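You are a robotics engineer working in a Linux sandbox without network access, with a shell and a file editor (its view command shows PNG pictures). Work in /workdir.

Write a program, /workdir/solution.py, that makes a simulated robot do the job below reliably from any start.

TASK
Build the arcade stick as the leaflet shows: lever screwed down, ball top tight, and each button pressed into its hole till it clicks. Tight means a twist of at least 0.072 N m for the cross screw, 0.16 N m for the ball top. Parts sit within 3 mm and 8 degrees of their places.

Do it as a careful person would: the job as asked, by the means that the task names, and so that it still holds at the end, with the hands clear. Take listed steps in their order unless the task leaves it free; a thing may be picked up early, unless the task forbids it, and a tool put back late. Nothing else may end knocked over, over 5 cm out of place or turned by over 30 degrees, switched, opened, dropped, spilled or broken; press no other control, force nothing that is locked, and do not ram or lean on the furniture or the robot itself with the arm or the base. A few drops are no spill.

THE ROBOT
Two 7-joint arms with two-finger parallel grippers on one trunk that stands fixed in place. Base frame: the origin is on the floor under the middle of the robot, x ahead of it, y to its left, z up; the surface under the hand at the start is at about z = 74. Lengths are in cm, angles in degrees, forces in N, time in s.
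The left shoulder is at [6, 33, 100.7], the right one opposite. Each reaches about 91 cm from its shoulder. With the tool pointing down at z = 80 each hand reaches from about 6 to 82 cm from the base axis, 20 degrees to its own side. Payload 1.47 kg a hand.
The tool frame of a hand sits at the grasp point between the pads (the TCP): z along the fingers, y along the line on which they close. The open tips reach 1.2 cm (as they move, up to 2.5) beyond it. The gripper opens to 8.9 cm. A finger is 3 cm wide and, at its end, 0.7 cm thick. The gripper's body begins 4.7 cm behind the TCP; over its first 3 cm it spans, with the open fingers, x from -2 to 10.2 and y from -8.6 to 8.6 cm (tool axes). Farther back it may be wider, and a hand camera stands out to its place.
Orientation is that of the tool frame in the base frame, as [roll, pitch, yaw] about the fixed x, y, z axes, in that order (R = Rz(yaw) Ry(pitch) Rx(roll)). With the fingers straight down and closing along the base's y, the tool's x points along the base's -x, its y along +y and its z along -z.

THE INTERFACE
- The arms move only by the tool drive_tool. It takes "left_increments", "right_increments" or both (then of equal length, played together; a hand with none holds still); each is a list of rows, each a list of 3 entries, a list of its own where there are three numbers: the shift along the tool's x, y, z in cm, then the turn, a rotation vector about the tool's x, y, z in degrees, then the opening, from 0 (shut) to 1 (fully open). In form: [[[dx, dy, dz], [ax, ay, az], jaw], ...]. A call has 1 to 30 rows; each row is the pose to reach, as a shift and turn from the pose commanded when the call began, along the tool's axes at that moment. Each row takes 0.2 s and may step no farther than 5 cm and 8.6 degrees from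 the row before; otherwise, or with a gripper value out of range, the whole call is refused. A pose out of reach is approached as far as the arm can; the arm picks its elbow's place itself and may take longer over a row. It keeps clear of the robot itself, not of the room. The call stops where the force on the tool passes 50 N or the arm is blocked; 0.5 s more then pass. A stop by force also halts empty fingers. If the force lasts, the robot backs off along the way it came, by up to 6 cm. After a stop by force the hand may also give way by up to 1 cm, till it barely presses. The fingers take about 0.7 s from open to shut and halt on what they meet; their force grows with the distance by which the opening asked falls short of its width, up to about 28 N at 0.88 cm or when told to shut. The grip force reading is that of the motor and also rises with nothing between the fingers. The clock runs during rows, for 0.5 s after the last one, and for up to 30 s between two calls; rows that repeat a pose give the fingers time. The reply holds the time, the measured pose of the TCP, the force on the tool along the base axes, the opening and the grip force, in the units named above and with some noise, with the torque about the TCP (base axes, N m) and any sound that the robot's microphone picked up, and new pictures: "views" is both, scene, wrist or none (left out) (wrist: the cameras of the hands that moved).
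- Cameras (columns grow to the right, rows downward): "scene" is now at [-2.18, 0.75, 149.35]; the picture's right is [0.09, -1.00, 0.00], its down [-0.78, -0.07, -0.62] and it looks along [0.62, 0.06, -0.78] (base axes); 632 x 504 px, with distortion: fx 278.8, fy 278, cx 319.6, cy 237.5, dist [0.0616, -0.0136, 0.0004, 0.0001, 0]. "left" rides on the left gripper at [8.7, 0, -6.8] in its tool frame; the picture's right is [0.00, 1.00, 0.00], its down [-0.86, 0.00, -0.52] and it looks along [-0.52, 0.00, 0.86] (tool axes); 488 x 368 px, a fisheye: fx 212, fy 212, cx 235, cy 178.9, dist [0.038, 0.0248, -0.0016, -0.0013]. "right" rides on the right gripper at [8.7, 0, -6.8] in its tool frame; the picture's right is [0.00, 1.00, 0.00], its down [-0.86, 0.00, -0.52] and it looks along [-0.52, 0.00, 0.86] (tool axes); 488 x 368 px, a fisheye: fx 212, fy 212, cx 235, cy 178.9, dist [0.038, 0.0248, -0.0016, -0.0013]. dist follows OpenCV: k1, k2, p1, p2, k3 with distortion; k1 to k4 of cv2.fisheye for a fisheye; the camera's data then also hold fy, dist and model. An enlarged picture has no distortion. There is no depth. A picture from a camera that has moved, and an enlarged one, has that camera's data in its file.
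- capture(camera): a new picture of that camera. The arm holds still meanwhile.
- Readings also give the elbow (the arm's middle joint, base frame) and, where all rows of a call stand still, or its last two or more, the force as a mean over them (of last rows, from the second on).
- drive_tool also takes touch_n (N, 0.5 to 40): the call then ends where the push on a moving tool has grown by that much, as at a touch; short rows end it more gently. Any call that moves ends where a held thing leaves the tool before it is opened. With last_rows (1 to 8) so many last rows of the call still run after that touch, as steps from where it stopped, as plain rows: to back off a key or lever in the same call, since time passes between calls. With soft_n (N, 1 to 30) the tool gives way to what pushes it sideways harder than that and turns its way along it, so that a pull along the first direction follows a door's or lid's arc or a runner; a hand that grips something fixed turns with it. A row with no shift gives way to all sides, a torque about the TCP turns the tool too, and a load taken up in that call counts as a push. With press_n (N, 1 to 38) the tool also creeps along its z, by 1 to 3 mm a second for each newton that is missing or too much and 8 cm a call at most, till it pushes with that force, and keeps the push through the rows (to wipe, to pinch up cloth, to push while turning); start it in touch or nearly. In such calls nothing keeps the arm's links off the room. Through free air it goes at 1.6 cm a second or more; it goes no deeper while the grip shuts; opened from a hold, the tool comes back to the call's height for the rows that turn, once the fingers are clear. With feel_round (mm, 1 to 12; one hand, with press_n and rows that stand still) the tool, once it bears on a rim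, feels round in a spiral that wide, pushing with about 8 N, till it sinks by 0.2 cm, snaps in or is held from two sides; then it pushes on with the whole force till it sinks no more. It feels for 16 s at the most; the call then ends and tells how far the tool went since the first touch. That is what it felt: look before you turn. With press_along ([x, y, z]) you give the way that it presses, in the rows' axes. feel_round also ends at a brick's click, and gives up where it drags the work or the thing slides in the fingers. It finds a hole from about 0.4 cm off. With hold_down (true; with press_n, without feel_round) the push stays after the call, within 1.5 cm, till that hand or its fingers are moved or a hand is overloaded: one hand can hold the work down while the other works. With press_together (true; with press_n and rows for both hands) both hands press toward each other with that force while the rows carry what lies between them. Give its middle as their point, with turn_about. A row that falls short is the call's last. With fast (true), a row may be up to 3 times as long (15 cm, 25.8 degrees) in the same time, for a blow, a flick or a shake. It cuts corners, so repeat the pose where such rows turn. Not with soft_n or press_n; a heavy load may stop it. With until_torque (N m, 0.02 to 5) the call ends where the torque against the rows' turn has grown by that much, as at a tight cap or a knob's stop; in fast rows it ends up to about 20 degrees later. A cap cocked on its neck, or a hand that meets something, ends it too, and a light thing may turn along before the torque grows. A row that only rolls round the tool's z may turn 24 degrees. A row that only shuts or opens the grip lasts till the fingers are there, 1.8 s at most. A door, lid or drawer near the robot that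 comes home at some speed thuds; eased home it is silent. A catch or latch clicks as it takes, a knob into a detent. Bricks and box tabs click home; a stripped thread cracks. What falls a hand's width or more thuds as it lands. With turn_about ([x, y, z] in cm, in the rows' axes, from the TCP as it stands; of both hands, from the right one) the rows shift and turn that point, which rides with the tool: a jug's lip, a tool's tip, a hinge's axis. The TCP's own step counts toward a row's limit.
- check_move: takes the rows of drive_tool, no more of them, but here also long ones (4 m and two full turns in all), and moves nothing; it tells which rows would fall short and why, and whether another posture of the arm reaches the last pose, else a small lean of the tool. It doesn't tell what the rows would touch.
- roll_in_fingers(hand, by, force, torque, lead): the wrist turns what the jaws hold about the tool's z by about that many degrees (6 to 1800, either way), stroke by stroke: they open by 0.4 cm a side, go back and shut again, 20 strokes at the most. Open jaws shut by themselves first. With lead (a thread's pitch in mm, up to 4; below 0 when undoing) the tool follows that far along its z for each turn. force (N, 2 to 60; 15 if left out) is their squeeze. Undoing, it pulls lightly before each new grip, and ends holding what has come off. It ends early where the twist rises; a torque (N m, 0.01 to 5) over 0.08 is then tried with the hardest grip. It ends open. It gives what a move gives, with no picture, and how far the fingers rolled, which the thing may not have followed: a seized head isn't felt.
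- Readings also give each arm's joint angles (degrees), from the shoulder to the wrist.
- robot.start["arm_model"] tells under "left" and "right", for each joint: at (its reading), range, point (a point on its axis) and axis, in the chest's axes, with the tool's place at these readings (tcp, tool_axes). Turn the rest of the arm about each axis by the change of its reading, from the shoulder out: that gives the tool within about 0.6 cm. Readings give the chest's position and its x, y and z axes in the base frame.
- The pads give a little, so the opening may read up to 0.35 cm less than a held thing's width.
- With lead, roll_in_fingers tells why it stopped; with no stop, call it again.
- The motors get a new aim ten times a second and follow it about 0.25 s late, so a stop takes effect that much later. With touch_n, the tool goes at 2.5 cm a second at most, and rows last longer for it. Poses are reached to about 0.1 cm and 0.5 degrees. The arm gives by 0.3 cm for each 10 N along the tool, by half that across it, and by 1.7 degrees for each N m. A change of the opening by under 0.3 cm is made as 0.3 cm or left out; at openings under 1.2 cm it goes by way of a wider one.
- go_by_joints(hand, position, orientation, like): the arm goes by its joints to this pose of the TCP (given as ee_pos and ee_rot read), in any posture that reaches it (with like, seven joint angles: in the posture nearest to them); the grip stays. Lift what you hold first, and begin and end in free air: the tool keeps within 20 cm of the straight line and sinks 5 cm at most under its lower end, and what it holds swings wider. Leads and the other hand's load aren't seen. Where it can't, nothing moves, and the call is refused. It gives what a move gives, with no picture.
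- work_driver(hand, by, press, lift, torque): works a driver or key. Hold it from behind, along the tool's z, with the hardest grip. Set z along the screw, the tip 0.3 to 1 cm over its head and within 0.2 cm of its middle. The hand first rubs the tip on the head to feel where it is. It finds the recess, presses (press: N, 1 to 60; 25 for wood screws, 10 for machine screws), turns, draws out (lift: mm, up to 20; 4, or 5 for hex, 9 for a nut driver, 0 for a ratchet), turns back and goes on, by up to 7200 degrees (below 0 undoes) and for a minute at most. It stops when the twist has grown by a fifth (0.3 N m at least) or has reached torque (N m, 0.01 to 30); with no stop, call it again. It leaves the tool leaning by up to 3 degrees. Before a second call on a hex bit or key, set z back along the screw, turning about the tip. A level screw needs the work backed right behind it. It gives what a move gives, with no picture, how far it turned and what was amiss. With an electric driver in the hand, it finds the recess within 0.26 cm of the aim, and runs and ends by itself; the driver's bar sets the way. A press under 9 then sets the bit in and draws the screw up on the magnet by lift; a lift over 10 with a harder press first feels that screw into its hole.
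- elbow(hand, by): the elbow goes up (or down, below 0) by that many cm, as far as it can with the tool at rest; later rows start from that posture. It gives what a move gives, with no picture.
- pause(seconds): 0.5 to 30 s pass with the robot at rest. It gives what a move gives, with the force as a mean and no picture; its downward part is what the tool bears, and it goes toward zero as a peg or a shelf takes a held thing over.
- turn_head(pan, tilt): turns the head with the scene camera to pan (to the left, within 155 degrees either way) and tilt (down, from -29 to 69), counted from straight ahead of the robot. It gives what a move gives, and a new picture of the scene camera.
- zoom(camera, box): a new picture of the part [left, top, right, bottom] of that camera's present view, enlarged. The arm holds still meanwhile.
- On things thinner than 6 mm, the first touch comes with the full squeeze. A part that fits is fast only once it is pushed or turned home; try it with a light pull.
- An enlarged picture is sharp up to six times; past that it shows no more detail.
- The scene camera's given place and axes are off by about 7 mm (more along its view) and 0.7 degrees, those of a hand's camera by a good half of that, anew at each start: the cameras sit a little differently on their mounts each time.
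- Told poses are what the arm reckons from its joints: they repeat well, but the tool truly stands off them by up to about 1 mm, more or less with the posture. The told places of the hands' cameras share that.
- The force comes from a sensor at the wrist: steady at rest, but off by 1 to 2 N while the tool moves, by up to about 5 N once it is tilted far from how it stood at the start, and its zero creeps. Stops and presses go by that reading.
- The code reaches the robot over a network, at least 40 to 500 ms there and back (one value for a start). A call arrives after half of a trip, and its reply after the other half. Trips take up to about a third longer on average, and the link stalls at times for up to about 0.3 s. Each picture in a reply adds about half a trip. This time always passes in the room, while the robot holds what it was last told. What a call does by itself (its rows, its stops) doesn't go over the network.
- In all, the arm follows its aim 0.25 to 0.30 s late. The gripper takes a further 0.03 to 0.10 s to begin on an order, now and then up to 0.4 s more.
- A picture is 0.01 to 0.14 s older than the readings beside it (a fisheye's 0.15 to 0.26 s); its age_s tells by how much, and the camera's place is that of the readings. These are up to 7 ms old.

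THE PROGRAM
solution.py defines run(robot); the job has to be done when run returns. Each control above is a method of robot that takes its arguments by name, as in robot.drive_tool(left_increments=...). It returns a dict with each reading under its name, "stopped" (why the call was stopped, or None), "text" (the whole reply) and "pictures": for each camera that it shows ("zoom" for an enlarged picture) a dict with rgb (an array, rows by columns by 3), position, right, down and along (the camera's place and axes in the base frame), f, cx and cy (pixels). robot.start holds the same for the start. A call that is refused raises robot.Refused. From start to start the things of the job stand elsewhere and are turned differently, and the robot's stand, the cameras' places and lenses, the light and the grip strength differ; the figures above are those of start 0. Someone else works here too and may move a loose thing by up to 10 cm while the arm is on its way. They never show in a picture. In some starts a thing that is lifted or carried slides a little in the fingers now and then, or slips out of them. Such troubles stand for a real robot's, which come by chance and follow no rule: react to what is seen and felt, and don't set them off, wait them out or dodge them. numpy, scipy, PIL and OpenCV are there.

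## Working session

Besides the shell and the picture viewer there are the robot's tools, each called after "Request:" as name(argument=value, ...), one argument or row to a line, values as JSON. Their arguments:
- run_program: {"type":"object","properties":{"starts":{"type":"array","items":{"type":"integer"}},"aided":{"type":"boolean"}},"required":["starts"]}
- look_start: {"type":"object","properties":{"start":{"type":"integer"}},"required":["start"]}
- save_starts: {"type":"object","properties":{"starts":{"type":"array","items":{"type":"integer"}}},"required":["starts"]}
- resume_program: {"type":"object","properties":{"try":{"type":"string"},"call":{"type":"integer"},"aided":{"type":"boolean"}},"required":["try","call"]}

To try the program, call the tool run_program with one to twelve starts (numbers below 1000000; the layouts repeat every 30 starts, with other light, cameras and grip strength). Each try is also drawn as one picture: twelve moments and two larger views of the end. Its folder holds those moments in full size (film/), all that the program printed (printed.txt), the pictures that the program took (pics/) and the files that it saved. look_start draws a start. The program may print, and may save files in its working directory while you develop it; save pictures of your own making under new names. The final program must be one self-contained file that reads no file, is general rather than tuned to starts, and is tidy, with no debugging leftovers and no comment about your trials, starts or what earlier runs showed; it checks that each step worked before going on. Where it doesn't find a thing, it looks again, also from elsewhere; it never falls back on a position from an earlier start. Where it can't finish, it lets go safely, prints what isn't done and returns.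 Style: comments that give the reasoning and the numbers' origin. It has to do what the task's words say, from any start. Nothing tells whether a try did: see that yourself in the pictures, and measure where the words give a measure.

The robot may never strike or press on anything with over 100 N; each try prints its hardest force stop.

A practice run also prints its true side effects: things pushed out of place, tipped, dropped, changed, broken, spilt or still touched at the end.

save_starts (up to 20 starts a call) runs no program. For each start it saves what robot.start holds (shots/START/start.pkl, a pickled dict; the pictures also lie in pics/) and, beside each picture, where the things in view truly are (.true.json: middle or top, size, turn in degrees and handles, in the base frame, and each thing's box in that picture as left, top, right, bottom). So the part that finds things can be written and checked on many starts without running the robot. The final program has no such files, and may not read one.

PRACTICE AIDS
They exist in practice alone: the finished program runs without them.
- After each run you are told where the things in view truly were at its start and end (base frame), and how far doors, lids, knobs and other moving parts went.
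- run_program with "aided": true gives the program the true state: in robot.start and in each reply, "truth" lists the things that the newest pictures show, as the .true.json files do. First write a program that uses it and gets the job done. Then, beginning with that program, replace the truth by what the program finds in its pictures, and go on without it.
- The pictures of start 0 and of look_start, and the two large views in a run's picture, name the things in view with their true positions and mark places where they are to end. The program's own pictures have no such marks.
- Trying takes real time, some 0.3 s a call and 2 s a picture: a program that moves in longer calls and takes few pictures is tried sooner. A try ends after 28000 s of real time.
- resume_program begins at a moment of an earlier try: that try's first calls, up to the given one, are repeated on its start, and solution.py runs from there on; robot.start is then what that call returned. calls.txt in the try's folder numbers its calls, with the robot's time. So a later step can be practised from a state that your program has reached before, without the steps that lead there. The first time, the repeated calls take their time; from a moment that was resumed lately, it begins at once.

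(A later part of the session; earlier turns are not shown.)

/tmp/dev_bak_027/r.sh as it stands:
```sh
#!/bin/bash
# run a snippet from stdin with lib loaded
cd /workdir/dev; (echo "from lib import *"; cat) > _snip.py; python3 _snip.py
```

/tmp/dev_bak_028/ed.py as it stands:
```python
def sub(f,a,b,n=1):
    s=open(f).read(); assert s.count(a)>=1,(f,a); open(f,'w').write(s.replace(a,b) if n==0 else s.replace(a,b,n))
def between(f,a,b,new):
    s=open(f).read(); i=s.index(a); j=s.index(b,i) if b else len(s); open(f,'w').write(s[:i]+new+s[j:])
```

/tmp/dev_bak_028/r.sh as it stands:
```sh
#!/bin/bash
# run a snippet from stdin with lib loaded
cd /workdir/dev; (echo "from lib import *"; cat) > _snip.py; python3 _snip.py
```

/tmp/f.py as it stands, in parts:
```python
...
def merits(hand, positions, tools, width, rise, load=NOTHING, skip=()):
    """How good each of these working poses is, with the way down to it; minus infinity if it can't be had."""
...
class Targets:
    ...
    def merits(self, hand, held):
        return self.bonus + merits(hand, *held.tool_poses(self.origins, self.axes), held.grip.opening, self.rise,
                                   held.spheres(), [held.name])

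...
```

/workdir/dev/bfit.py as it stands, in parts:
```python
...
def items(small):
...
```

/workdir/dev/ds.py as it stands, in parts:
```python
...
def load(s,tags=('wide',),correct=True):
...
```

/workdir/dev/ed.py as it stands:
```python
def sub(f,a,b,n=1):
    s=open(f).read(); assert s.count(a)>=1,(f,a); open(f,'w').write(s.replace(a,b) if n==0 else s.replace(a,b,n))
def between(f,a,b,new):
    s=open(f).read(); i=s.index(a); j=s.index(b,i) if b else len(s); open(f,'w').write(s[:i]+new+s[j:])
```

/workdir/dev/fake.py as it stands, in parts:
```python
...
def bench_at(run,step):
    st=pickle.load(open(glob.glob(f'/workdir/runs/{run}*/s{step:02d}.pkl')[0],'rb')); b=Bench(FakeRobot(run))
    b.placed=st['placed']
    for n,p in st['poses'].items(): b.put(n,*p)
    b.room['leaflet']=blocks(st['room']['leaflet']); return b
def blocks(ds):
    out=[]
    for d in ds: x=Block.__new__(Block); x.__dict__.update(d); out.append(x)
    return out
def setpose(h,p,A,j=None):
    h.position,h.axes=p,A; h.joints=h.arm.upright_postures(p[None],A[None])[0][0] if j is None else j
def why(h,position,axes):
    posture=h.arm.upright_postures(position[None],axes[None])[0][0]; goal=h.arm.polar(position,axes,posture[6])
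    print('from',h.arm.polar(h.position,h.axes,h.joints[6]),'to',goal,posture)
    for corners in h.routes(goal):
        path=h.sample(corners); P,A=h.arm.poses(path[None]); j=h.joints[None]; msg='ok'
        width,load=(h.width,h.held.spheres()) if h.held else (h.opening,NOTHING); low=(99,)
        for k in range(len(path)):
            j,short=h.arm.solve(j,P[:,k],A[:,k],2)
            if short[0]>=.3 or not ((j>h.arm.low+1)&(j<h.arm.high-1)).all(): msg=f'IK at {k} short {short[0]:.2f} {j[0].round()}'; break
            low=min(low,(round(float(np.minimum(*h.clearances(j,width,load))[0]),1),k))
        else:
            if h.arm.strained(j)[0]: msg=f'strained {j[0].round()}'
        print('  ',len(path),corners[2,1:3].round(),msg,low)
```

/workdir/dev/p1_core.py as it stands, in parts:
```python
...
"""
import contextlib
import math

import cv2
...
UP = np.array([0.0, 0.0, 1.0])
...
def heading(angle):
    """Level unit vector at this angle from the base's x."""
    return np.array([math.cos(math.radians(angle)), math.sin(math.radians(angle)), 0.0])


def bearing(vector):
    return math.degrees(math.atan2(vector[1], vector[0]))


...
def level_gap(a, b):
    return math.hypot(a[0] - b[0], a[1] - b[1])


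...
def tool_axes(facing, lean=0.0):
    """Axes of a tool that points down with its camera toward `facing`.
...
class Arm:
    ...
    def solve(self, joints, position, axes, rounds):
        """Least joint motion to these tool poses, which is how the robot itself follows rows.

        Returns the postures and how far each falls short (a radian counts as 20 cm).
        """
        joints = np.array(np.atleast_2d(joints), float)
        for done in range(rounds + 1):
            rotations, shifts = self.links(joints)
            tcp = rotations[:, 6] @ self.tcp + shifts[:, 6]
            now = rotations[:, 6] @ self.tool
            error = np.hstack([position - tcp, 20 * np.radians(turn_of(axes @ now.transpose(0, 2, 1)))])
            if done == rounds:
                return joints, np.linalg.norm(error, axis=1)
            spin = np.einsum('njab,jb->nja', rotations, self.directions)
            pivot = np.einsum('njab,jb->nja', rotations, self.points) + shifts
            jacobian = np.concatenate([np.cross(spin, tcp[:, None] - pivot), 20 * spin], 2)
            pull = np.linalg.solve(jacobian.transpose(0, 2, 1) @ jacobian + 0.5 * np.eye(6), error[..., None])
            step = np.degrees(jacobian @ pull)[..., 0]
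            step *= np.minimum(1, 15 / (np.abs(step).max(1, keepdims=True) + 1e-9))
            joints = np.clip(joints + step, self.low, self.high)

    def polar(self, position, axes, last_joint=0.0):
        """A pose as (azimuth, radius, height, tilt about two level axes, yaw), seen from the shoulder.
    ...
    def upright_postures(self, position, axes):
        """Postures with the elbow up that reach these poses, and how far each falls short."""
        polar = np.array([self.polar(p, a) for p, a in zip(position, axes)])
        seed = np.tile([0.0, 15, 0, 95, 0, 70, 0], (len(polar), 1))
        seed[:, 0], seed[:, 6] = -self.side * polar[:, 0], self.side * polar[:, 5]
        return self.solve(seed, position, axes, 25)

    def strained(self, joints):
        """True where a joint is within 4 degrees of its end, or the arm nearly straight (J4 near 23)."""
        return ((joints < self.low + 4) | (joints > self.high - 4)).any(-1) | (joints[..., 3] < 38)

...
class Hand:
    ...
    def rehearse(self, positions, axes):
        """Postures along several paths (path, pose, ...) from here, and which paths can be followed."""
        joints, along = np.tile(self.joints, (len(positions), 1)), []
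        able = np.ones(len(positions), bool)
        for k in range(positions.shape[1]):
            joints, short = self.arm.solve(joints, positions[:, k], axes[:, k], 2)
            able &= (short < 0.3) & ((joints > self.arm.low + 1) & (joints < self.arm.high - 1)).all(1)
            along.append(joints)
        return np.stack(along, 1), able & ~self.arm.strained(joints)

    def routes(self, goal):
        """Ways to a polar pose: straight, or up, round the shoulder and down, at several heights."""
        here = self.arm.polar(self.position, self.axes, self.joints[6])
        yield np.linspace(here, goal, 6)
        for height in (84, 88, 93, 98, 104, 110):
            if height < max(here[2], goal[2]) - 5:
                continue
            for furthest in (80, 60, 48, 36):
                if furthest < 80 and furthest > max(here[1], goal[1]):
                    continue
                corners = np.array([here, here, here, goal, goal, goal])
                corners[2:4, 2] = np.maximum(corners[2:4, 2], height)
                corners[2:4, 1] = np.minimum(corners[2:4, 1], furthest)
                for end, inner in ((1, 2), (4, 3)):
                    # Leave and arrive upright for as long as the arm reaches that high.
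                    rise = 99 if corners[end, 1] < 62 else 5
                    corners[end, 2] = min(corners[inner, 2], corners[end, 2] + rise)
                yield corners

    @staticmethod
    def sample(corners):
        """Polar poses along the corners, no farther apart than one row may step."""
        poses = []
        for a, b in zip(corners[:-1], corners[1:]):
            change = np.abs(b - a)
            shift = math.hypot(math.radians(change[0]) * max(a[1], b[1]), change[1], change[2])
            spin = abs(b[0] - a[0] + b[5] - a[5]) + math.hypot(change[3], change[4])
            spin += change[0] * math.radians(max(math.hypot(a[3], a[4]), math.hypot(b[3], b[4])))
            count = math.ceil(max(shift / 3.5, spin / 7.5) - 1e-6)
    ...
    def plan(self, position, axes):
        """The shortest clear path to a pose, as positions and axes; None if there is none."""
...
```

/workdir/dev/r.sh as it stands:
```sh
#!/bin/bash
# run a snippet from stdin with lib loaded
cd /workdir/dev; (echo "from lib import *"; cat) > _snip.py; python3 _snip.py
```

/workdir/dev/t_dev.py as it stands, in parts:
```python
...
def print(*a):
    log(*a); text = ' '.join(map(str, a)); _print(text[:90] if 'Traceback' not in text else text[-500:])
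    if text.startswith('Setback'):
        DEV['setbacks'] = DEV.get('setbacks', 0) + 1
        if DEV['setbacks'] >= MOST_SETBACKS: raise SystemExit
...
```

```bash
cd /workdir/dev && cat p2_view.py; ls /workdir/runs | tail -30; df -h /workdir /tmp
```

```text
# ---------------------------------------------------------------- pictures

class View:
    """An enlarged picture (these have no distortion), with its camera's true place.

    `error` is how the camera sits on its mount: a turn and a shift along the camera's told axes.
    """

    def __init__(self, picture, error):
        self.rgb = picture['rgb'].astype(np.float32)
        self.told_eye = np.array(picture['position'], float)
        told = np.array([picture['right'], picture['down'], picture['along']], float).T
        self.told_axes = Rotation.from_matrix(told).as_matrix()
        self.f, self.centre = picture['f'], np.array([picture['cx'], picture['cy']])
        self.floor = 0.0        # what lies under this height is inside something, and can't be seen
        self.correct(error)

    def correct(self, error):
        self.axes = self.told_axes @ turn(error[:3])
        self.eye = self.told_eye + self.told_axes @ error[3:]

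    def project(self, points):
        local = (points - self.eye) @ self.axes
        return self.centre + self.f * local[..., :2] / np.maximum(local[..., 2:], 1e-3)

    def rays(self, pixels):
        flat = (np.asarray(pixels, float) - self.centre) / self.f
        return unit(np.concatenate([flat, np.ones_like(flat[..., :1])], -1) @ self.axes.T)

    def on_plane(self, pixels, z):
        rays = self.rays(pixels)
        return self.eye + rays * (z - self.eye[2]) / np.minimum(rays[..., 2:], -1e-3)

    def scale(self, point):
        """Pixels per cm at a point."""
        return self.f / ((point - self.eye) @ self.axes[:, 2])

    def shows(self, pixels, border=2):
        size = np.array(self.rgb.shape[1::-1])
        return ((pixels >= border) & (pixels <= size - 1 - border)).all(-1)

    def colours(self, pixels, image=None):
        """The picture's values at these pixels (an array of any shape), interpolated."""
        image = self.rgb if image is None else image
        grid = pixels.astype(np.float32).reshape(-1, *pixels.shape[-2:])
        values = cv2.remap(image, grid[..., 0], grid[..., 1], cv2.INTER_LINEAR, borderMode=cv2.BORDER_REPLICATE)
        return values.reshape(*pixels.shape[:-1], *image.shape[2:])


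class Camera:
    """Takes enlarged pictures of places in the room."""

    def __init__(self, robot, name, hand=None):
        self.robot, self.name, self.hand = robot, name, hand
        self.error = np.zeros(6)
        self.lens = robot.start['pictures'][name]
        self.place = self.lens['position'], np.array([self.lens[k] for k in ('right', 'down', 'along')]).T
        if hand:
            self.mount = hand.to_tool(self.place[0]), hand.axes.T @ self.place[1]

    def eyes(self, positions, axes):
        """Where a hand's camera is at these poses of the tool."""
        return positions + axes @ self.mount[0]

    def pixels(self, points):
        """Where points lie in the whole, distorted picture."""
        eye, axes = (self.hand.to_base(self.mount[0]), self.hand.axes @ self.mount[1]) if self.hand else self.place
        x, y, z = ((points - eye - axes @ self.error[3:]) @ axes @ turn(self.error[:3])).T
        k, off_axis = self.lens['dist'], np.hypot(x, y) + 1e-9
        if self.lens['model'] == 'fisheye':
            angle = np.arctan2(off_axis, z)
            radius = angle * (1 + sum(k[i] * angle ** (2 * i + 2) for i in range(4)))
        else:
            radius = off_axis / z
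            radius = radius * (1 + k[0] * radius ** 2 + k[1] * radius ** 4)
        return np.c_[self.lens['cx'] + self.lens['f'] * radius * x / off_axis,
                     self.lens['cy'] + self.lens['fy'] * radius * y / off_axis]

    def look(self, point, radius):
        """A picture that takes in `radius` round a point."""
        if self.hand:
            # Hand pictures are up to 0.26 s old, so the arm has to have been still for that long.
            self.hand.read(self.robot.pause(seconds=0.5))
        middle, *rim = self.pixels(np.vstack([point, point + radius * np.eye(3)]))
        size = np.array(self.lens['rgb'].shape[1::-1])
        half = np.clip(np.linalg.norm(rim - middle, axis=1).max(), 28, 130 if self.hand else 200)    # 28: enlarged six times
        middle = np.clip(middle, half, size - half)
        reply = self.robot.zoom(camera=self.name, box=np.r_[middle - half, middle + half].tolist())
        view = View(reply['pictures']['zoom'], self.error)
        view.tool = self.hand and (self.hand.position, self.hand.axes, self.hand.width)
        view.load = self.hand.held.spheres() if self.hand and self.hand.held else NOTHING
        return view


# ---------------------------------------------------------------- fitting outlines to pictures

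def circle(centre, radius, axes=np.eye(3), count=36):
    """Points of a circle about the z of `axes`, each with its tangent: an array (count, 2, 3)."""
    angles = (np.arange(count) + 0.5) * 2 * np.pi / count
    out = np.c_[np.cos(angles), np.sin(angles)] @ axes[:, :2].T
    return np.stack([centre + radius * out, np.cross(axes[:, 2], out)], 1)


def segment(start, end, count):
    """Points of a straight edge with their tangents, keeping off the corners."""
    share = np.linspace(0.1, 0.9, count)[:, None]
    return np.stack([start + share * (end - start), np.tile(unit(end - start), (count, 1))], 1)


def rectangle(centre, length, width, axes, count):
    corners = centre + (np.array([(1, -1), (1, 1), (-1, 1), (-1, -1), (1, -1)]) * [length / 2, width / 2]) @ axes[:, :2].T
    return np.vstack([segment(a, b, count) for a, b in zip(corners[:-1], corners[1:])])


def edge_normals(view, outline):
    """Pixels of an outline, and the normals that point out of it (seen from above, if it is level)."""
    pixels = view.project(outline[:, 0])
    along = unit(view.project(outline[:, 0] + 0.01 * outline[:, 1]) - pixels)
    return pixels, np.c_[-along[:, 1], along[:, 0]]


def find_edges(view, outline, reach, rising=0):
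    """For each point of an outline, the picture's best edge within `reach` pixels across it.

    `rising` is 1 where the picture must get lighter along the normal, -1 darker, 0 if either may be.
    Returns the edges' pixels, the normals, and the edges' strengths (grey levels per pixel).
    """
    pixels, normals = edge_normals(view, outline)
    reach = int(math.ceil(reach))
    across = np.arange(-reach - 4, reach + 5)
    spots = pixels[:, None] + across[:, None] * normals[:, None]
    along = normals[:, None, ::-1] * [1.5, -1.5]
    profile = np.mean([view.colours(spots + k * along) for k in (-1, 0, 1)], 0)
    slope = ndimage.gaussian_filter1d(profile, 1.2, axis=1, order=1, mode='nearest')
    rising = np.broadcast_to(rising, len(outline))[:, None]
    strength = np.where(rising == 0, np.sqrt((slope ** 2).mean(2)), rising * slope.mean(2))
    peak = (strength >= np.roll(strength, 1, 1)) & (strength > np.roll(strength, -1, 1)) & (np.abs(across) <= reach)
    # The root keeps a strong edge nearby from outbidding a fair one in the right place.
    merit = np.where(peak, np.sqrt(np.maximum(strength, 0)) * np.exp(-(across / (reach + 1.0)) ** 2), 0)
    best, rows = np.clip(merit.argmax(1), 1, len(across) - 2), np.arange(len(outline))
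    before, at, after = (strength[rows, best + k] for k in (-1, 0, 1))
    offset = across[best] + np.clip((after - before) / (4 * at - 2 * before - 2 * after + 1e-6), -1, 1)
    found = pixels + offset[:, None] * normals
    return found, normals, np.where((merit.max(1) > 0) & view.shows(found, 4), at, 0)


EDGE_FLOOR = 1.2    # grey levels per pixel; the grain of the pictures stays under this


def fit(views, shape, guess, spread, reaches):
    """Moves a shape's parameters till its outline lies on the edges in the views.

    shape(parameters, view) gives the outline; with details=True also which of its points can be seen
    and how the picture changes across them. `spread` is how far each parameter may lie from the
    guess, `reaches` how far (in cm) edges are sought in each round. Returns the parameters and the
    share of the visible outline that lies within a pixel and a half of an edge.
    """
    guess, spread = np.array(guess, float), np.array(spread, float)
    now = guess.copy()
    for reach in (*reaches, None):
        targets, visible = [], 0
        for view in views:
            outline, seen, rising = shape(now, view, details=True)
            seen = seen & view.shows(view.project(outline[:, 0]), 5)
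            pixels = 2 if reach is None else max(2.5, reach * view.scale(outline[:, 0].mean(0)))
            found, normals, strength = find_edges(view, outline, pixels, rising)
            keep = seen & (strength > EDGE_FLOOR)
            visible += seen.sum()
            targets.append((view, keep, found[keep], normals[keep], np.minimum(1, strength[keep] / 4),
                            np.full(keep.sum(), max(0.7, pixels / 4))))

        def misses(parameters):
            return np.concatenate([((view.project(shape(parameters, view)[keep, 0]) - found) * normals).sum(1)
                                   for view, keep, found, normals, _, _ in targets])

        if reach is None:
            return now, float((np.abs(misses(now)) < 1.5).sum() / max(visible, 1))
        trust, usual = (np.concatenate([target[k] for target in targets]) for k in (4, 5))
        miss = misses(now)
        slopes = np.array([(misses(now + step) - miss) / 1e-3 for step in np.diag(spread * 1e-3)]).T
        change = np.zeros(len(now))
        for _ in range(6):
            # Neighbouring points share their errors, so four of them count as one.
            weight = trust / usual ** 2 / (1 + ((miss + slopes @ change) / usual) ** 2) / 4
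            change = -np.linalg.solve((slopes.T * weight) @ slopes + np.eye(len(now)),
                                      (slopes.T * weight) @ miss + (now - guess) / spread)
        now = now + change * spread


def meets_box(starts, rays, low, high):
    """Which rays, from their starts on, pass through an axis-aligned box."""
    ends = (np.array([low, high], float)[:, None] - starts) / np.where(np.abs(rays) < 1e-9, 1e-9, rays)
    return np.maximum(ends.min(0).max(1), 0) < ends.max(0).min(1)


def meets_cylinder(starts, rays, bottom, top, radius):
    """Which rays, from their starts on, pass through a cylinder about z."""
    ends = (np.array([[bottom], [top]]) - starts[:, 2]) / np.where(np.abs(rays[:, 2]) < 1e-9, 1e-9, rays[:, 2])
    speed = (rays[:, :2] ** 2).sum(1) + 1e-12
    nearest = -(starts[:, :2] * rays[:, :2]).sum(1) / speed
    inside = nearest ** 2 - ((starts[:, :2] ** 2).sum(1) - radius ** 2) / speed
    half = np.sqrt(np.maximum(inside, 0))
    return (inside > 0) & (np.maximum(np.maximum(ends.min(0), nearest - half), 0) < np.minimum(ends.max(0), nearest + half))


def behind_hand(view, points):
    """Which points the camera's own fingers and gripper hide, or what they hold."""
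    if not view.tool:
        return np.zeros(len(points), bool)
    position, axes, width = view.tool
    starts, rays = (points - position) @ axes, (view.eye - points) @ axes
    pad, tip = width / 2, tip_reach(width)
    hidden = meets_box(starts, rays, (-2.3, -5.3, -20), (2.3, 5.3, -4.5))
    for side in ([1, 1, 1], [1, -1, 1]):
        for low, high in (((-1.6, pad - 0.03, tip - 4.6), (1.6, pad + 0.8, tip + 0.1)),           # pad
                          ((-0.9, pad, tip - 5.5), (0.9, pad + 1.35, tip - 0.75)),                # rib
                          ((-1.8, pad - 0.25, tip - 10), (1.8, pad + 4.5, tip - 4.4))):           # knuckles
            hidden |= meets_box(starts * side, rays * side, low, high)
    for *centre, radius in view.load:
        hidden |= np.linalg.norm(np.cross(centre - starts, unit(rays)), axis=1) < 0.85 * radius
    return hidden


class Solid:
    """A part made of cylinders about its z (bottom, top, radius) and boxes (low, high corner).

    Its outline consists of the cylinders' sides, any `lines`, sharp `rims` (height, radius) and `rounds`:
    rims (height, radius) that are rounded off by a third number, which is below 0 for a lower edge.
    """

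    def __init__(self, cylinders=(), rims=(), boxes=(), lines=np.zeros((0, 2, 3)), rising=0, rounds=()):
        self.cylinders, self.boxes, self.rising, self.rounds = cylinders, boxes, rising, rounds
        self.lines = np.vstack([lines] + [circle(z * UP, r, count=int(np.clip(30 * r, 20, 40))) for z, r in rims])

    def outline(self, origin, axes, view, details=False):
        eye = (view.eye - origin) @ axes
        lines, blunt = [self.lines], [np.zeros(len(self.lines), bool)]
        for z, radius, corner in self.rounds:
            # A round edge shows only where the line of sight grazes it.
            rim = circle((z - corner) * UP, radius - abs(corner), count=40)
            out, sight = np.cross(rim[:, 1], UP), eye - rim[:, 0]
            slope = np.arctan(-(out * sight).sum(1) / sight[:, 2])[:, None]
            rim[:, 0] += abs(corner) * (np.cos(slope) * out + np.sin(slope) * UP)
            lines.append(rim)
            blunt.append(slope[:, 0] * np.sign(corner) < -0.1)
        for bottom, top, radius in self.cylinders:
            aside = math.degrees(math.acos(min(1, radius / (math.hypot(eye[0], eye[1]) + 1e-9))))
            for side in (-aside, aside):
                foot = radius * heading(bearing(eye) + side)
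                lines.append(segment(foot + bottom * UP, foot + top * UP, int(np.clip(5 * (top - bottom) / radius, 2, 12))))
                blunt.append(np.zeros(len(lines[-1]), bool))
        local = np.vstack(lines)
        outline = local @ axes.T
        outline[:, 0] += origin
        if not details:
            return outline
        starts, slack = local[:, 0], 0.015      # so that no face hides its own edges
        hidden = np.concatenate(blunt) | behind_hand(view, outline[:, 0]) | (outline[:, 0, 2] < view.floor)
        for bottom, top, radius in self.cylinders:
            hidden |= meets_cylinder(starts, eye - starts, bottom + slack, top - slack, radius - slack)
        for low, high in self.boxes:
            hidden |= meets_box(starts, eye - starts, np.add(low, slack), np.subtract(high, slack))
        return outline, ~hidden, self.rising


EDGE_WAYS = 12


def edge_maps(rgb, blur):
    """For each of twelve directions, how clearly the picture has an edge across it (0 to 1)."""
    # Logarithms make an edge count as much in the shade as in the light.
    smooth = cv2.GaussianBlur(np.log(rgb + 25), (0, 0), blur)
    dx, dy = (cv2.Sobel(smooth, cv2.CV_32F, *order, ksize=3) * (blur + 1) / 8 for order in ((1, 0), (0, 1)))
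    xx, xy, yy = (dx * dx).mean(2), (dx * dy).mean(2), (dy * dy).mean(2)
    slopes = [np.sqrt(np.maximum(c * c * xx + 2 * c * s * xy + s * s * yy, 0))
              for c, s, _ in (heading(180 * k / EDGE_WAYS).tolist() for k in range(EDGE_WAYS))]
    # The slope along the edge counts against it, so that mere clutter scores low.
    return np.array([np.maximum(slope - 1.5 * along, 0) / (slope + 0.03)
                     for slope, along in zip(slopes, np.roll(slopes, EDGE_WAYS // 2, 0))])


def trials(view, solid, poses, span, grain, directions=LEVEL):
    """Tries a solid in each pose (origin, axes), shifted by up to `span` along two directions.

    Yields (score, origin, axes) for each pose's best shift. `grain` is the shifts' step in cm.
    """
    scale = view.scale(poses[0][0])
    maps = np.pad(edge_maps(view.rgb, max(1.0, 0.8 * grain * scale)), ((0, 0), (1, 1), (1, 1)))
    steps = np.arange(-round(span / grain), round(span / grain) + 1) * grain
    shifts = np.stack(np.meshgrid(steps, steps), -1).reshape(-1, 2)
    for origin, axes in poses:
        outline, seen, _ = solid.outline(origin, axes, view, details=True)
        if seen.sum() < 12:
            yield 0.0, origin, axes
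            continue
        pixels, normals = edge_normals(view, outline[seen])
        way = np.round(np.arctan2(normals[:, 1], normals[:, 0]) * EDGE_WAYS / np.pi).astype(int) % EDGE_WAYS
        moves = np.array([(view.project(outline[seen, 0] + 0.1 * d) - pixels) / 0.1 for d in directions])
        spots = (pixels + np.tensordot(shifts, moves, 1) + 1.5).astype(np.int32)
        scores = maps[way, spots[..., 1].clip(0, maps.shape[1] - 1), spots[..., 0].clip(0, maps.shape[2] - 1)].mean(1)
        yield float(scores.max()), origin + shifts[scores.argmax()] @ directions, axes


def search(*arguments):
    """The best of the trials."""
    return max(trials(*arguments), key=lambda item: item[0])


def settle(views, solid, origin, axes, shifts, turns, reaches, pivot=np.zeros(3)):
    """Fits a solid's pose. It may move by about each of `shifts`, and turn round its point `pivot` by each of `turns`.

    Returns the origin, the axes and the share of the outline that was found.
    """
    shifts, turns = np.reshape(shifts, (-1, 3)), np.reshape(turns, (-1, 3))

    def pose(amounts):
        turned = turn(amounts[len(shifts):] @ turns) @ axes
        return origin + amounts[:len(shifts)] @ shifts + (axes - turned) @ pivot, turned

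    count = len(shifts) + len(turns)
    amounts, share = fit(views, lambda amounts, view, details=False: solid.outline(*pose(amounts), view, details),
                         np.zeros(count), np.ones(count), reaches)
    return (*pose(amounts), share)
023_start35
024_start36
024_start37
024_start38
024_start39
024_start40
024_start41
024_start42
024_start43
024_start44
024_start45
024_start46
024_start47
025_start61
026_start61
026_start64
026_start71
026_start72
027_start61
027_start62
027_start63
027_start65
027_start66
027_start67
028_start70
028_start75
028_start81
029_start100
029_start105
029_start111
Filesystem      Size  Used Avail Use% Mounted on
/dev/vda        252G  3.8G   78G   5% /
/dev/vda        252G  3.8G   78G   5% /
```

View /tmp/a.jpg

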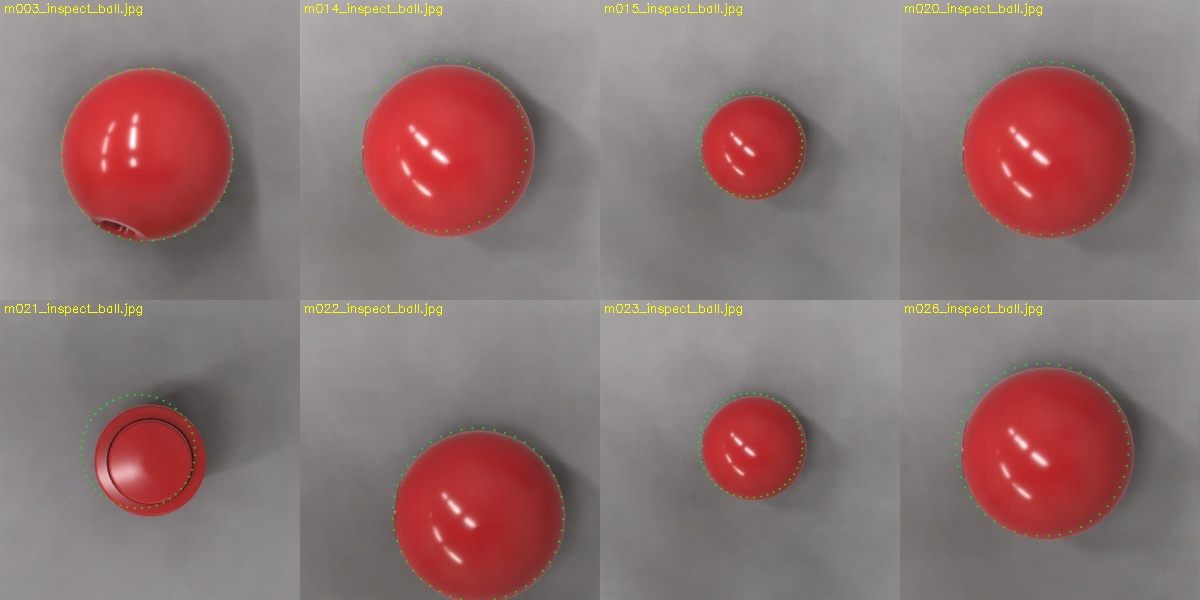

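```bash
cd /workdir && grep -n "ball" runs/029_start105/log.txt | head -40; ls runs/029*/rest*.pkl
```

```text
4:[94 191s]  inspect ball [74.93 38.06 75.66] True #3 q 0.98 err [ 0.09 -0.13  0.11] tilt 0.0/118
8:[106 212s] STEP t_fetch ball (real 160)
9:[109 217s]  sight l ball #8 q 0.96 err [ 0.04 -0.03  0.07] tilt 0.0/118
10:[112 224s]  sight l ball #9 q 0.71 err [-0.   -0.12  0.02] tilt 0.0/118
11:[115 230s]  sight l ball #10 q 0.83 err [ 0.11 -0.19  0.06] tilt 0.0/118
13:[118 237s]  sight l ball #11 q 0.92 err [-0.   -0.19  0.04] tilt 123.0/118
14:[121 242s]  grip ball l lean 0 reach 69 w 3.45 at [74.81 37.93 77.5 ]
25:[175 349s]  inspect ball [36.11 -9.18 75.66] False #14 q 0.29 err [-0.06  0.13 -0.02] tilt 0.0/84
26:[181 362s]  inspect ball [35.99 -9.06 75.63] False #15 q 0.35 err [-0.06  0.15 -0.05] tilt 0.0/84
29:[226 446s]  inspect ball [36.13 -9.17 75.66] False #20 q 0.25 err [-0.02  0.07  0.01] tilt 0.0/84
30:[232 459s]  inspect ball [ 45.6  -46.19  75.66] False #21 q 0.21 err [  9.6  -36.64  -0.08] tilt 0.0/84
31:[239 475s]  inspect ball [36.75 -7.81 74.88] False #22 q 0.45 err [-0.06  0.03  0.01] tilt 0.0/84
32:[245 488s]  inspect ball [35.99 -9.06 75.63] False #23 q 0.29 err [-0.06  0.13 -0.05] tilt 0.0/84
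33:[245 488s]  survey ['ball MISSING']
34:[245 488s] Setback: the ball is nowhere to be seen.
37:[293 577s]  inspect ball [36.12 -9.15 75.66] False #26 q 0.29 err [-0.07  0.09  0.  ] tilt 0.0/84
38:[299 590s]  inspect ball [36.75 -7.86 74.88] False #27 q 0.27 err [-0.07  0.06  0.01] tilt 0.0/84
39:[305 603s]  inspect ball [35.99 -9.06 75.63] False #28 q 0.33 err [ 0.    0.13 -0.03] tilt 0.0/84
42:[357 703s]  inspect ball [36.12 -9.15 75.66] False #33 q 0.29 err [-0.05  0.02  0.  ] tilt 0.0/84
43:[363 716s]  inspect ball [36.75 -7.86 74.88] True #34 q 0.90 err [-0.04  0.16 -0.03] tilt 0.0/84
45:[366 720s]  sight r ball #35 q 0.96 err [-0.04 -0.07 -0.04] tilt 0.0/84
46:[369 727s]  sight r ball #36 q 0.96 err [ 0.06  0.19 -0.04] tilt 0.0/84
47:[372 734s]  sight r ball #37 q 0.96 err [-0.06  0.14 -0.  ] tilt 0.0/84
49:[378 758s]  sight l ball #38 q 0.96 err [-0.04  0.06 -0.01] tilt 87.0/84
50:[381 763s]  grip ball l lean -20 reach 52 w 3.45 at [36.42 -9.56 77.46]
53:[392 795s]  sight r ball #39 q 0.96 err [-0.   -0.1  -0.08] tilt 0.0/0
54:[395 802s]  sight r ball #40 q 0.94 err [ 0.09  0.16 -0.11] tilt 0.0/0
55:[398 809s]  sight r ball #41 q 1.00 err [-0.09  0.08 -0.12] tilt 0.0/0
57:[401 816s]  sight r ball #42 q 0.90 err [ 0.02  0.1  -0.05] tilt 0.0/0
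58:[404 821s]  grip ball r lean 0 reach 38 w 3.45 at [35.89 -9.04 77.18]
59:[407 824s]  held ball #43 q 0.91 hold [ 0.01 -0.05  1.47] z [ 0.01 -0.   -1.  ] err [-0.01  0.04 -0.01] tilt 0.0/0
62:[413 838s]  sight r ball #44 q 0.92 err [ 0.01  0.04 -0.06] tilt 0.0/0
63:[413 838s] RESULT ball {'name': 'ball top', 'centre': [54.0, -36.1, 75.7], 'size': [3.5, 3.4, 3.4], 'yaw': -30.0, 'tilt': 0, 'foot_top_z': [74.0, 77.4]}
73:[480 980s]  inspect ball [ 54.04 -36.13  75.66] True #48 q 0.92 err [ 0.02  0.13 -0.03] tilt 0.0/0
85:[580 1179s]  inspect ball [ 53.97 -36.11  75.66] True #56 q 0.90 err [-0.    0.1  -0.04] tilt 0.0/0
97:[659 1346s]  inspect ball [ 54.04 -36.09  75.66] True #64 q 0.88 err [ 0.    0.1  -0.06] tilt 0.0/0
runs/029_start100/rest151.pkl
runs/029_start100/rest296.pkl
runs/029_start105/rest127.pkl
runs/029_start105/rest128.pkl
runs/029_start105/rest131.pkl
```

```bash
cd /workdir/dev && cat > test_plan.py <<'E'
from fake import *
import time, collections
def restpose(h):
    p=h.arm.shoulder+26*heading(32*h.arm.side); p[2]=108; return p,tool_axes(32*h.arm.side)
rng=np.random.default_rng(int(sys.argv[1]) if len(sys.argv)>1 else 0); N=int(sys.argv[2]) if len(sys.argv)>2 else 120
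res=collections.Counter(); bad=[]; t=time.time()
for run in ('027_start61','027_start65'):
    b=bench_at(run,1); n=0
    while n<N//2:
        h=b.hands[rng.integers(2)]; h.opening=h.width=5
        p=np.array([rng.uniform(32,85),rng.uniform(-55,55),rng.choice([77.5,81.5])]); lean=rng.choice([-40,-30,-20,20,30,40,50,60,65])
        f=rng.uniform(-180,180); A=tool_axes(bearing(p-h.arm.shoulder)+f,lean)
        if merits(h,p[None],A[None],5,4)[0]==-np.inf: continue
        n+=1; p=p+4*UP
        setpose(h,*restpose(h)); path=h.plan(p,A)
        j=h.arm.upright_postures(p[None],A[None])[0][0]
        if path is not None: j=h.rehearse(path[0][None],path[1][None])[0][0,-1]
        setpose(h,p,A,j); back=h.plan(*restpose(h))
        res[(path is not None,back is not None)]+=1
        if path is None or back is None: bad.append((run,h.name,p,f,lean)); print(path is not None,back is not None,h.name,round(level_gap(p,h.arm.shoulder)),p[2],'facing',round(f),'lean',lean,j.round())
print(res,time.time()-t); pickle.dump(bad,open('/tmp/bad.pkl','wb'))
E
python3 test_plan.py 0 120
```

```text
True False left 27 81.5 facing 154 lean 30 [-81.  -9.  98. 143.  -2.  64. 161.]
False False right 37 85.5 facing -9 lean 65 [-81. -44. 130. 176.  11. -79.  41.]
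False True right 35 81.5 facing 25 lean 50 [  45.  -14.  -41.  165.  130.   25. -163.]
False False left 60 81.5 facing -154 lean 20 [  43.   53.    1.   61.    7.   84. -159.]
False True left 36 85.5 facing 161 lean 30 [ -2.  11.   1. 122.  -7.  76. 169.]
True False right 29 81.5 facing -102 lean 50 [-65.  21.  66. 141. -52.  83. 167.]
Counter({(True, True): 114, (True, False): 2, (False, False): 2, (False, True): 2}) 15.05191421508789
```

```bash
cd /workdir/dev && python3 - <<'E'
from ed import *
between('p1_core.py','    def routes(self, goal):','    @staticmethod\n    def sample','''    def routes(self, goal):
        """Ways to a polar pose: straight, or up, round the shoulder and down, at several heights."""
        here = self.arm.polar(self.position, self.axes, self.joints[6])
        yield np.linspace(here, goal, 6)
        leaning = [math.hypot(*end[3:5]) > 18 for end in (here, goal)]
        for height, furthest, righted in itertools.product((84, 88, 93, 98, 104, 110), (80, 60, 48, 36), {False, *leaning}):
            if height < max(here[2], goal[2]) - 5 or 80 > furthest > max(here[1], goal[1]):
                continue
            corners = np.array([here, here, here, goal, goal, goal])
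            corners[2:4, 2] = np.maximum(corners[2:4, 2], height)
            corners[2:4, 1] = np.minimum(corners[2:4, 1], furthest)
            # A hand that leans runs out of reach as it rises, or its wrist comes straight and flips over.
            corners[2:4, 3:5] *= not righted
            for end, inner, leans in zip((1, 4), (2, 3), leaning):
                # Leave and arrive straight up and down, for as long as the arm can.
                rise = 3 if leans and righted else 99 if corners[end, 1] < 62 else 5
                corners[end, 2] = min(corners[inner, 2], corners[end, 2] + rise)
            yield corners

''')
sub('p1_core.py','import contextlib\n','import contextlib\nimport itertools\n')
E
cat > test_dump.py <<'E'
from fake import *
b=bench_at('027_start61',1)
for f in sorted(glob.glob('/workdir/runs/0*/rest*.pkl')):
    name,j,p,A,w,op,room=pickle.load(open(f,'rb')); h=getattr(b,name); b.room.clear(); b.room.update({k:blocks(v) for k,v in room.items()})
    h.joints,h.position,h.axes,h.width,h.opening=j,p,A,w,op
    P=h.arm.shoulder+26*heading(32*h.arm.side); P[2]=108
    r=h.plan(P,tool_axes(32*h.arm.side)); print(f[14:],r is not None and len(r[0]),j.round(),h.arm.polar(p,A,j[6]).round(),h.arm.upright_postures(p[None],A[None])[0].round())
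E
python3 test_dump.py; python3 test_plan.py 0 120
./r.sh <<'E'
from fake import *
b=bench_at('027_start61',1); h=b.left
for lean in (0,30,45,60):
    for z in (77.5,81.5,90):
        R=np.array([30,35,40,50,60,70,80,85,90]); P=np.c_[6+R,np.full(len(R),33),np.full(len(R),z)]
        j,s=h.arm.upright_postures(P,np.array([tool_axes(0,lean)]*len(R))); print(lean,z,[(int(a),int(c)) if x<.05 else None for a,c,x in zip(j[:,3],j[:,5],s)])
E
```

```text
029_start100/rest151.pkl 25 [ 50.  56.   1.  60.   2. 106.   3.] [52. 51. 81.  4. 42. -5.] [[ 51.  56.   0.  60.   3. 106.   3.]]
029_start100/rest296.pkl False [  78.  -38.  -97.  159. -165.   38.  128.] [ -4.  41.  81.  -0. -55.   0.] [[ -5.  29.   1. 167.   0. -71.  -1.]]
029_start105/rest127.pkl False [ 63.  17.  -6. 149.   7. -24.  -0.] [-55.  50.  81.   2. -38.   3.] [[ 79.  18. -26. 149. -11. -24.  17.]]
029_start105/rest128.pkl False [ 68.   9. -10. 150.  13. -16.  -6.] [-55.  50.  85.   3. -38.   4.] [[ 90.  10. -37. 150. -13. -16.  18.]]
029_start105/rest131.pkl False [ 68.   9. -10. 150.  13. -16.  -6.] [-55.  50.  85.   3. -38.   4.] [[ 90.  10. -37. 150. -13. -16.  18.]]
False False right 37 85.5 facing -9 lean 65 [-81. -44. 130. 176.  11. -79.  41.]
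False True right 35 81.5 facing 25 lean 50 [  45.  -14.  -41.  165.  130.   25. -163.]
False True left 36 85.5 facing 161 lean 30 [ -2.  11.   1. 122.  -7.  76. 169.]
Counter({(True, True): 117, (False, True): 2, (False, False): 1}) 15.623075485229492
0 77.5 [(163, 23), (153, 25), (143, 27), (121, 35), (95, 46), (54, 64), None, None, None]
0 81.5 [(162, 33), (152, 33), (142, 35), (120, 41), (94, 50), (53, 68), None, None, None]
0 90 [(155, 53), (147, 51), (137, 50), (116, 53), (89, 61), (42, 80), None, None, None]
30 77.5 [None, (173, -29), (164, -25), (145, -15), (123, -5), (98, 6), (61, 24), None, None]
30 81.5 [None, (175, -16), (166, -14), (146, -8), (124, 0), (99, 10), (62, 27), None, None]
30 90 [None, (173, 12), (164, 7), (144, 7), (123, 12), (97, 20), (60, 36), None, None]
45 77.5 [None, (174, -67), (167, -58), (149, -44), (129, -31), (106, -18), (75, -2), (49, 10), None]
45 81.5 [None, (179, -54), (170, -48), (152, -37), (132, -26), (108, -14), (77, 0), (53, 11), None]
45 90 [None, None, (173, -21), (154, -20), (133, -14), (109, -5), (79, 7), (56, 18), None]
60 77.5 [None, None, (162, -89), (147, -71), (129, -56), (107, -42), (78, -25), (55, -13), None]
60 81.5 [None, (174, -94), (168, -82), (152, -65), (133, -52), (110, -38), (82, -23), (61, -12), None]
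60 90 [None, None, (176, -58), (157, -50), (137, -40), (115, -30), (87, -17), (67, -7), None]
```

```bash
cd /workdir/dev && ./r.sh <<'E'
from fake import *
b=bench_at('027_start61',1)
for f in ['/workdir/runs/029_start100/rest296.pkl','/workdir/runs/029_start105/rest127.pkl']:
    name,j,p,A,w,op,room=pickle.load(open(f,'rb')); h=getattr(b,name); b.room.clear(); b.room.update({k:blocks(v) for k,v in room.items()})
    h.joints,h.position,h.axes,h.width,h.opening=j,p,A,w,op
    P=h.arm.shoulder+26*heading(32*h.arm.side); P[2]=108
    print(name,j); why(h,P,tool_axes(32*h.arm.side))
E
sed -n 14,24p /workdir/runs/029_start105/log.txt
```

```text
right [  77.7  -38.3  -97.2  159.2 -165.1   38.1  127.6]
from [ -3.85   41.403  80.84   -0.09  -55.      0.046] to [-32.  26. 108.   0.  -0.  -0.] [-32.002 -42.741  -0.003 134.178   0.003  88.563  -0.006]
   15 [35. 92.] IK at 4 short 1.02 [ -6. -25. -27. 166. -87.  -2.  66.] (6.1, 0)
   22 [ 41. 104.] IK at 6 short 1.28 [ 10. -40. -27. 162. -71.   3.  53.] (7.3, 0)
   17 [ 41. 104.] IK at 2 short 0.31 [  39.  -18.  -56.  152. -120.    4.  102.] (7.0, 0)
   24 [ 36. 104.] IK at 6 short 1.28 [ 10. -40. -27. 162. -71.   3.  53.] (7.3, 0)
   15 [ 36. 104.] IK at 2 short 0.30 [  34.  -20.  -52.  155. -119.    4.  100.] (7.0, 0)
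   25 [ 41. 110.] IK at 6 short 0.80 [  7. -39. -25. 161. -74.   1.  56.] (7.3, 0)
   18 [ 41. 110.] IK at 2 short 0.58 [  30.  -18.  -48.  152. -113.    1.   95.] (7.0, 0)
   27 [ 36. 110.] IK at 6 short 0.80 [  7. -39. -25. 161. -74.   1.  56.] (7.3, 0)
   16 [ 36. 110.] IK at 2 short 0.56 [  26.  -20.  -44.  155. -112.    2.   93.] (7.0, 0)
left [ 62.9  16.9  -5.7 149.1   6.6 -23.8  -0.2]
from [-54.565  50.468  81.11    2.38  -37.926   3.334] to [ 32.  26. 108.   0.  -0.   0.] [-32.007 -42.739  -0.013 134.191  -0.003  88.558  -0.015]
   23 [41. 92.] IK at 3 short 0.43 [ 83.   2. -36. 153.  29.  -8. -20.] (2.1, 0)
   31 [ 50. 104.] IK at 2 short 1.02 [ 99.  -0. -37. 148.  38.  -9. -29.] (4.4, 0)
   30 [ 50. 104.] IK at 1 short 0.61 [ 82.   3. -27. 147.   2.  -2.   2.] (4.1, 0)
   32 [ 48. 104.] IK at 2 short 1.02 [ 99.  -0. -37. 148.  38.  -9. -29.] (4.4, 0)
   29 [ 48. 104.] IK at 1 short 0.76 [ 81.   2. -25. 148.   3.  -2.   2.] (4.1, 0)
   36 [ 36. 104.] IK at 2 short 1.02 [ 99.  -0. -37. 148.  38.  -9. -29.] (4.4, 0)
   25 [ 36. 104.] IK at 1 short 0.51 [ 82.   2. -25. 151.  10.  -7.  -5.] (4.1, 0)
   34 [ 50. 110.] IK at 2 short 0.94 [ 98.  -0. -36. 148.  37.  -9. -28.] (4.3, 0)
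   33 [ 50. 110.] IK at 1 short 0.56 [ 80.   3. -24. 148.   3.  -4.   1.] (4.1, 0)
   35 [ 48. 110.] IK at 2 short 0.94 [ 98.  -0. -36. 148.  37.  -9. -28.] (4.3, 0)
   32 [ 48. 110.] IK at 1 short 0.66 [ 79.   3. -24. 148.   3.  -4.   1.] (4.1, 0)
   39 [ 36. 110.] IK at 2 short 0.94 [ 98.  -0. -36. 148.  37.  -9. -28.] (4.3, 0)
   27 [ 36. 110.] IK at 1 short 0.56 [ 81.   2. -24. 151.  10.  -7.  -5.] (4.1, 0)
[121 242s]  grip ball l lean 0 reach 69 w 3.45 at [74.81 37.93 77.5 ]
[125 256s]   lower touch off [-0.01 -0.05  0.27] F [-0.2  0.1  0.9]
[127 260s]  set down [35.25 -8.13 81.11]
[127 260s]  REST FAILED left [ 62.9  16.9  -5.7 149.1   6.6 -23.8  -0.2] [35.25 -8.13 81.11]
[127 260s]  circle None err [-0.1   0.1  -0.04] tilt 85.0/84 -51
[127 260s] Setback: the left hand cannot get out of the way.
[128 262s]  REST FAILED left [ 68.5   8.9  -9.9 149.6  12.9 -16.4  -5.5] [35.19 -8.2  85.12]
[131 262s]  REST FAILED left [ 68.5   8.9  -9.9 149.6  12.9 -16.4  -5.5] [35.19 -8.2  85.12]
[131 262s]  REST FAILED left [ 68.5   8.9  -9.9 149.6  12.9 -16.4  -5.5] [35.19 -8.2  85.12]
[161 310s]  sight l driver #12 q 0.69 err [0.03 0.01 0.03] tilt 0.0/0 tip [-0.07  0.01  0.03] yaw -0.3
[168 332s]  inspect red [ 45.6 -46.2  74. ] True #13 q 0.91 err [ 0.07  0.06 -0.06] tilt 0.0/0
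```

```bash
cd /workdir/dev && python3 - <<'E'
from ed import *
sub('p1_core.py','''            able &= (short < 0.3) & ((joints > self.arm.low + 1) & (joints < self.arm.high - 1)).all(1)
            along.append(joints)
        return np.stack(along, 1), able & ~self.arm.strained(joints)''','''            # Where the wrist is nearly straight it has far to turn, and the robot takes its time over that.
            able &= short < np.where(np.abs(joints[:, 5]) < 15, 1.5, 0.3)
            able &= ((joints > self.arm.low + 1) & (joints < self.arm.high - 1)).all(1)
            along.append(joints)
        return np.stack(along, 1), able & (short < 0.3) & ~self.arm.strained(joints)''')
sub('fake.py','short[0]>=.3 or','short[0]>=(1.5 if abs(j[0,5])<15 else .3) or')
E
python3 test_dump.py; python3 test_plan.py 1 200
```

```text
029_start100/rest151.pkl 25 [ 50.  56.   1.  60.   2. 106.   3.] [52. 51. 81.  4. 42. -5.] [[ 51.  56.   0.  60.   3. 106.   3.]]
029_start100/rest296.pkl 22 [  78.  -38.  -97.  159. -165.   38.  128.] [ -4.  41.  81.  -0. -55.   0.] [[ -5.  29.   1. 167.   0. -71.  -1.]]
029_start105/rest127.pkl 32 [ 63.  17.  -6. 149.   7. -24.  -0.] [-55.  50.  81.   2. -38.   3.] [[ 79.  18. -26. 149. -11. -24.  17.]]
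029_start105/rest128.pkl False [ 68.   9. -10. 150.  13. -16.  -6.] [-55.  50.  85.   3. -38.   4.] [[ 90.  10. -37. 150. -13. -16.  18.]]
029_start105/rest131.pkl False [ 68.   9. -10. 150.  13. -16.  -6.] [-55.  50.  85.   3. -38.   4.] [[ 90.  10. -37. 150. -13. -16.  18.]]
False True right 39 81.5 facing 158 lean 50 [ -29.   38.   -0.   95.   11.   96. -169.]
False True right 57 81.5 facing -168 lean 30 [-10.  58.  -1.  52.  -5.  99. 170.]
False False right 36 85.5 facing -26 lean 50 [ -61.  -24.   41.  163. -120.   14.  153.]
Counter({(True, True): 197, (False, True): 2, (False, False): 1}) 26.0081148147583
```

```bash
cd /workdir/dev && ./r.sh <<'E'
from fake import *
b=bench_at('027_start61',1)
for f in ['/workdir/runs/029_start105/rest128.pkl']:
    name,j,p,A,w,op,room=pickle.load(open(f,'rb')); h=getattr(b,name); b.room.clear(); b.room.update({k:blocks(v) for k,v in room.items()})
    h.joints,h.position,h.axes,h.width,h.opening=j,p,A,w,op
    P=h.arm.shoulder+26*heading(32*h.arm.side); P[2]=108
    print(name,j); why(h,P,tool_axes(32*h.arm.side))
E
```

```text
left [ 68.5   8.9  -9.9 149.6  12.9 -16.4  -5.5]
from [-54.667  50.49   85.12    2.513 -37.917   3.536] to [ 32.  26. 108.   0.  -0.   0.] [-32.007 -42.739  -0.013 134.191  -0.003  88.558  -0.015]
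   23 [41. 94.] IK at 3 short 2.15 [139.   3. -84. 146.  76.  -6. -61.] (5.9, 0)
   30 [ 50. 104.] IK at 2 short 2.52 [ 93.  -3. -27. 145.  58. -10. -48.] (8.2, 0)
   30 [ 50. 104.] IK at 1 short 2.58 [109.   1. -49. 147.  28.  -4. -20.] (8.0, 0)
   31 [ 48. 104.] IK at 2 short 2.52 [ 93.  -3. -27. 145.  58. -10. -48.] (8.2, 0)
   29 [ 48. 104.] IK at 1 short 2.64 [109.   1. -49. 148.  29.  -5. -20.] (8.0, 0)
   35 [ 36. 104.] IK at 2 short 2.52 [ 93.  -3. -27. 145.  58. -10. -48.] (8.2, 0)
   24 [ 36. 104.] IK at 1 short 2.56 [110.  -1. -48. 150.  31.  -6. -23.] (8.0, 0)
   33 [ 50. 110.] IK at 2 short 2.46 [ 93.  -3. -28. 145.  59. -10. -49.] (8.1, 0)
   32 [ 50. 110.] IK at 1 short 2.72 [109.   1. -49. 148.  29.  -5. -21.] (8.0, 0)
   34 [ 48. 110.] IK at 2 short 2.46 [ 93.  -3. -28. 145.  59. -10. -49.] (8.1, 0)
   31 [ 48. 110.] IK at 1 short 2.77 [109.   0. -49. 148.  29.  -5. -21.] (8.0, 0)
   38 [ 36. 110.] IK at 2 short 2.46 [ 93.  -3. -28. 145.  59. -10. -49.] (8.1, 0)
   26 [ 36. 110.] IK at 1 short 2.65 [110.  -1. -48. 150.  32.  -6. -24.] (8.0, 0)
```

```bash
cd /workdir/dev && cp p1_core.py /tmp/p1_keep.py && python3 - <<'E'
from ed import *
sub('p1_core.py','''            pull = np.linalg.solve(jacobian.transpose(0, 2, 1) @ jacobian + 0.5 * np.eye(6), error[..., None])''','''            damping = 0.5 + np.minimum((error ** 2).sum(1), 20)[:, None, None]      # or it overshoots near a straight joint
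            pull = np.linalg.solve(jacobian.transpose(0, 2, 1) @ jacobian + damping * np.eye(6), error[..., None])''')
sub('p1_core.py','positions[:, k], axes[:, k], 2)','positions[:, k], axes[:, k], 3)')
sub('fake.py','P[:,k],A[:,k],2)','P[:,k],A[:,k],3)')
E
python3 test_dump.py; python3 test_plan.py 1 200;  python3 test_plan.py 2 200
```

```text
029_start100/rest151.pkl 25 [ 50.  56.   1.  60.   2. 106.   3.] [52. 51. 81.  4. 42. -5.] [[ 51.  56.   0.  60.   3. 106.   3.]]
029_start100/rest296.pkl 15 [  78.  -38.  -97.  159. -165.   38.  128.] [ -4.  41.  81.  -0. -55.   0.] [[ -4.  29.   0. 167.   0. -71.  -0.]]
029_start105/rest127.pkl 23 [ 63.  17.  -6. 149.   7. -24.  -0.] [-55.  50.  81.   2. -38.   3.] [[ 67.  17. -11. 149.   2. -24.   4.]]
029_start105/rest128.pkl 24 [ 68.   9. -10. 150.  13. -16.  -6.] [-55.  50.  85.   3. -38.   4.] [[ 74.   9. -17. 150.   7. -16.  -0.]]
029_start105/rest131.pkl 24 [ 68.   9. -10. 150.  13. -16.  -6.] [-55.  50.  85.   3. -38.   4.] [[ 74.   9. -17. 150.   7. -16.  -0.]]
False True right 39 81.5 facing 158 lean 50 [ -29.   38.   -0.   95.   11.   96. -169.]
False True right 57 81.5 facing -168 lean 30 [-10.  58.  -1.  52.  -5.  99. 170.]
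False True right 36 85.5 facing -26 lean 50 [-94. -60.  75. 174. -52. -30. 103.]
Counter({(True, True): 197, (False, True): 3}) 26.02420949935913
False True left 36 85.5 facing 52 lean 20 [  4. -17.   6. 158. -30.  32.  83.]
True False right 35 81.5 facing 68 lean 50 [  26.   13.  -77.  151.   74.   66. -151.]
False True left 45 81.5 facing -5 lean 40 [-25.  11.   2. 161. -11. -32.   2.]
Counter({(True, True): 197, (False, True): 2, (True, False): 1}) 26.701364278793335
```

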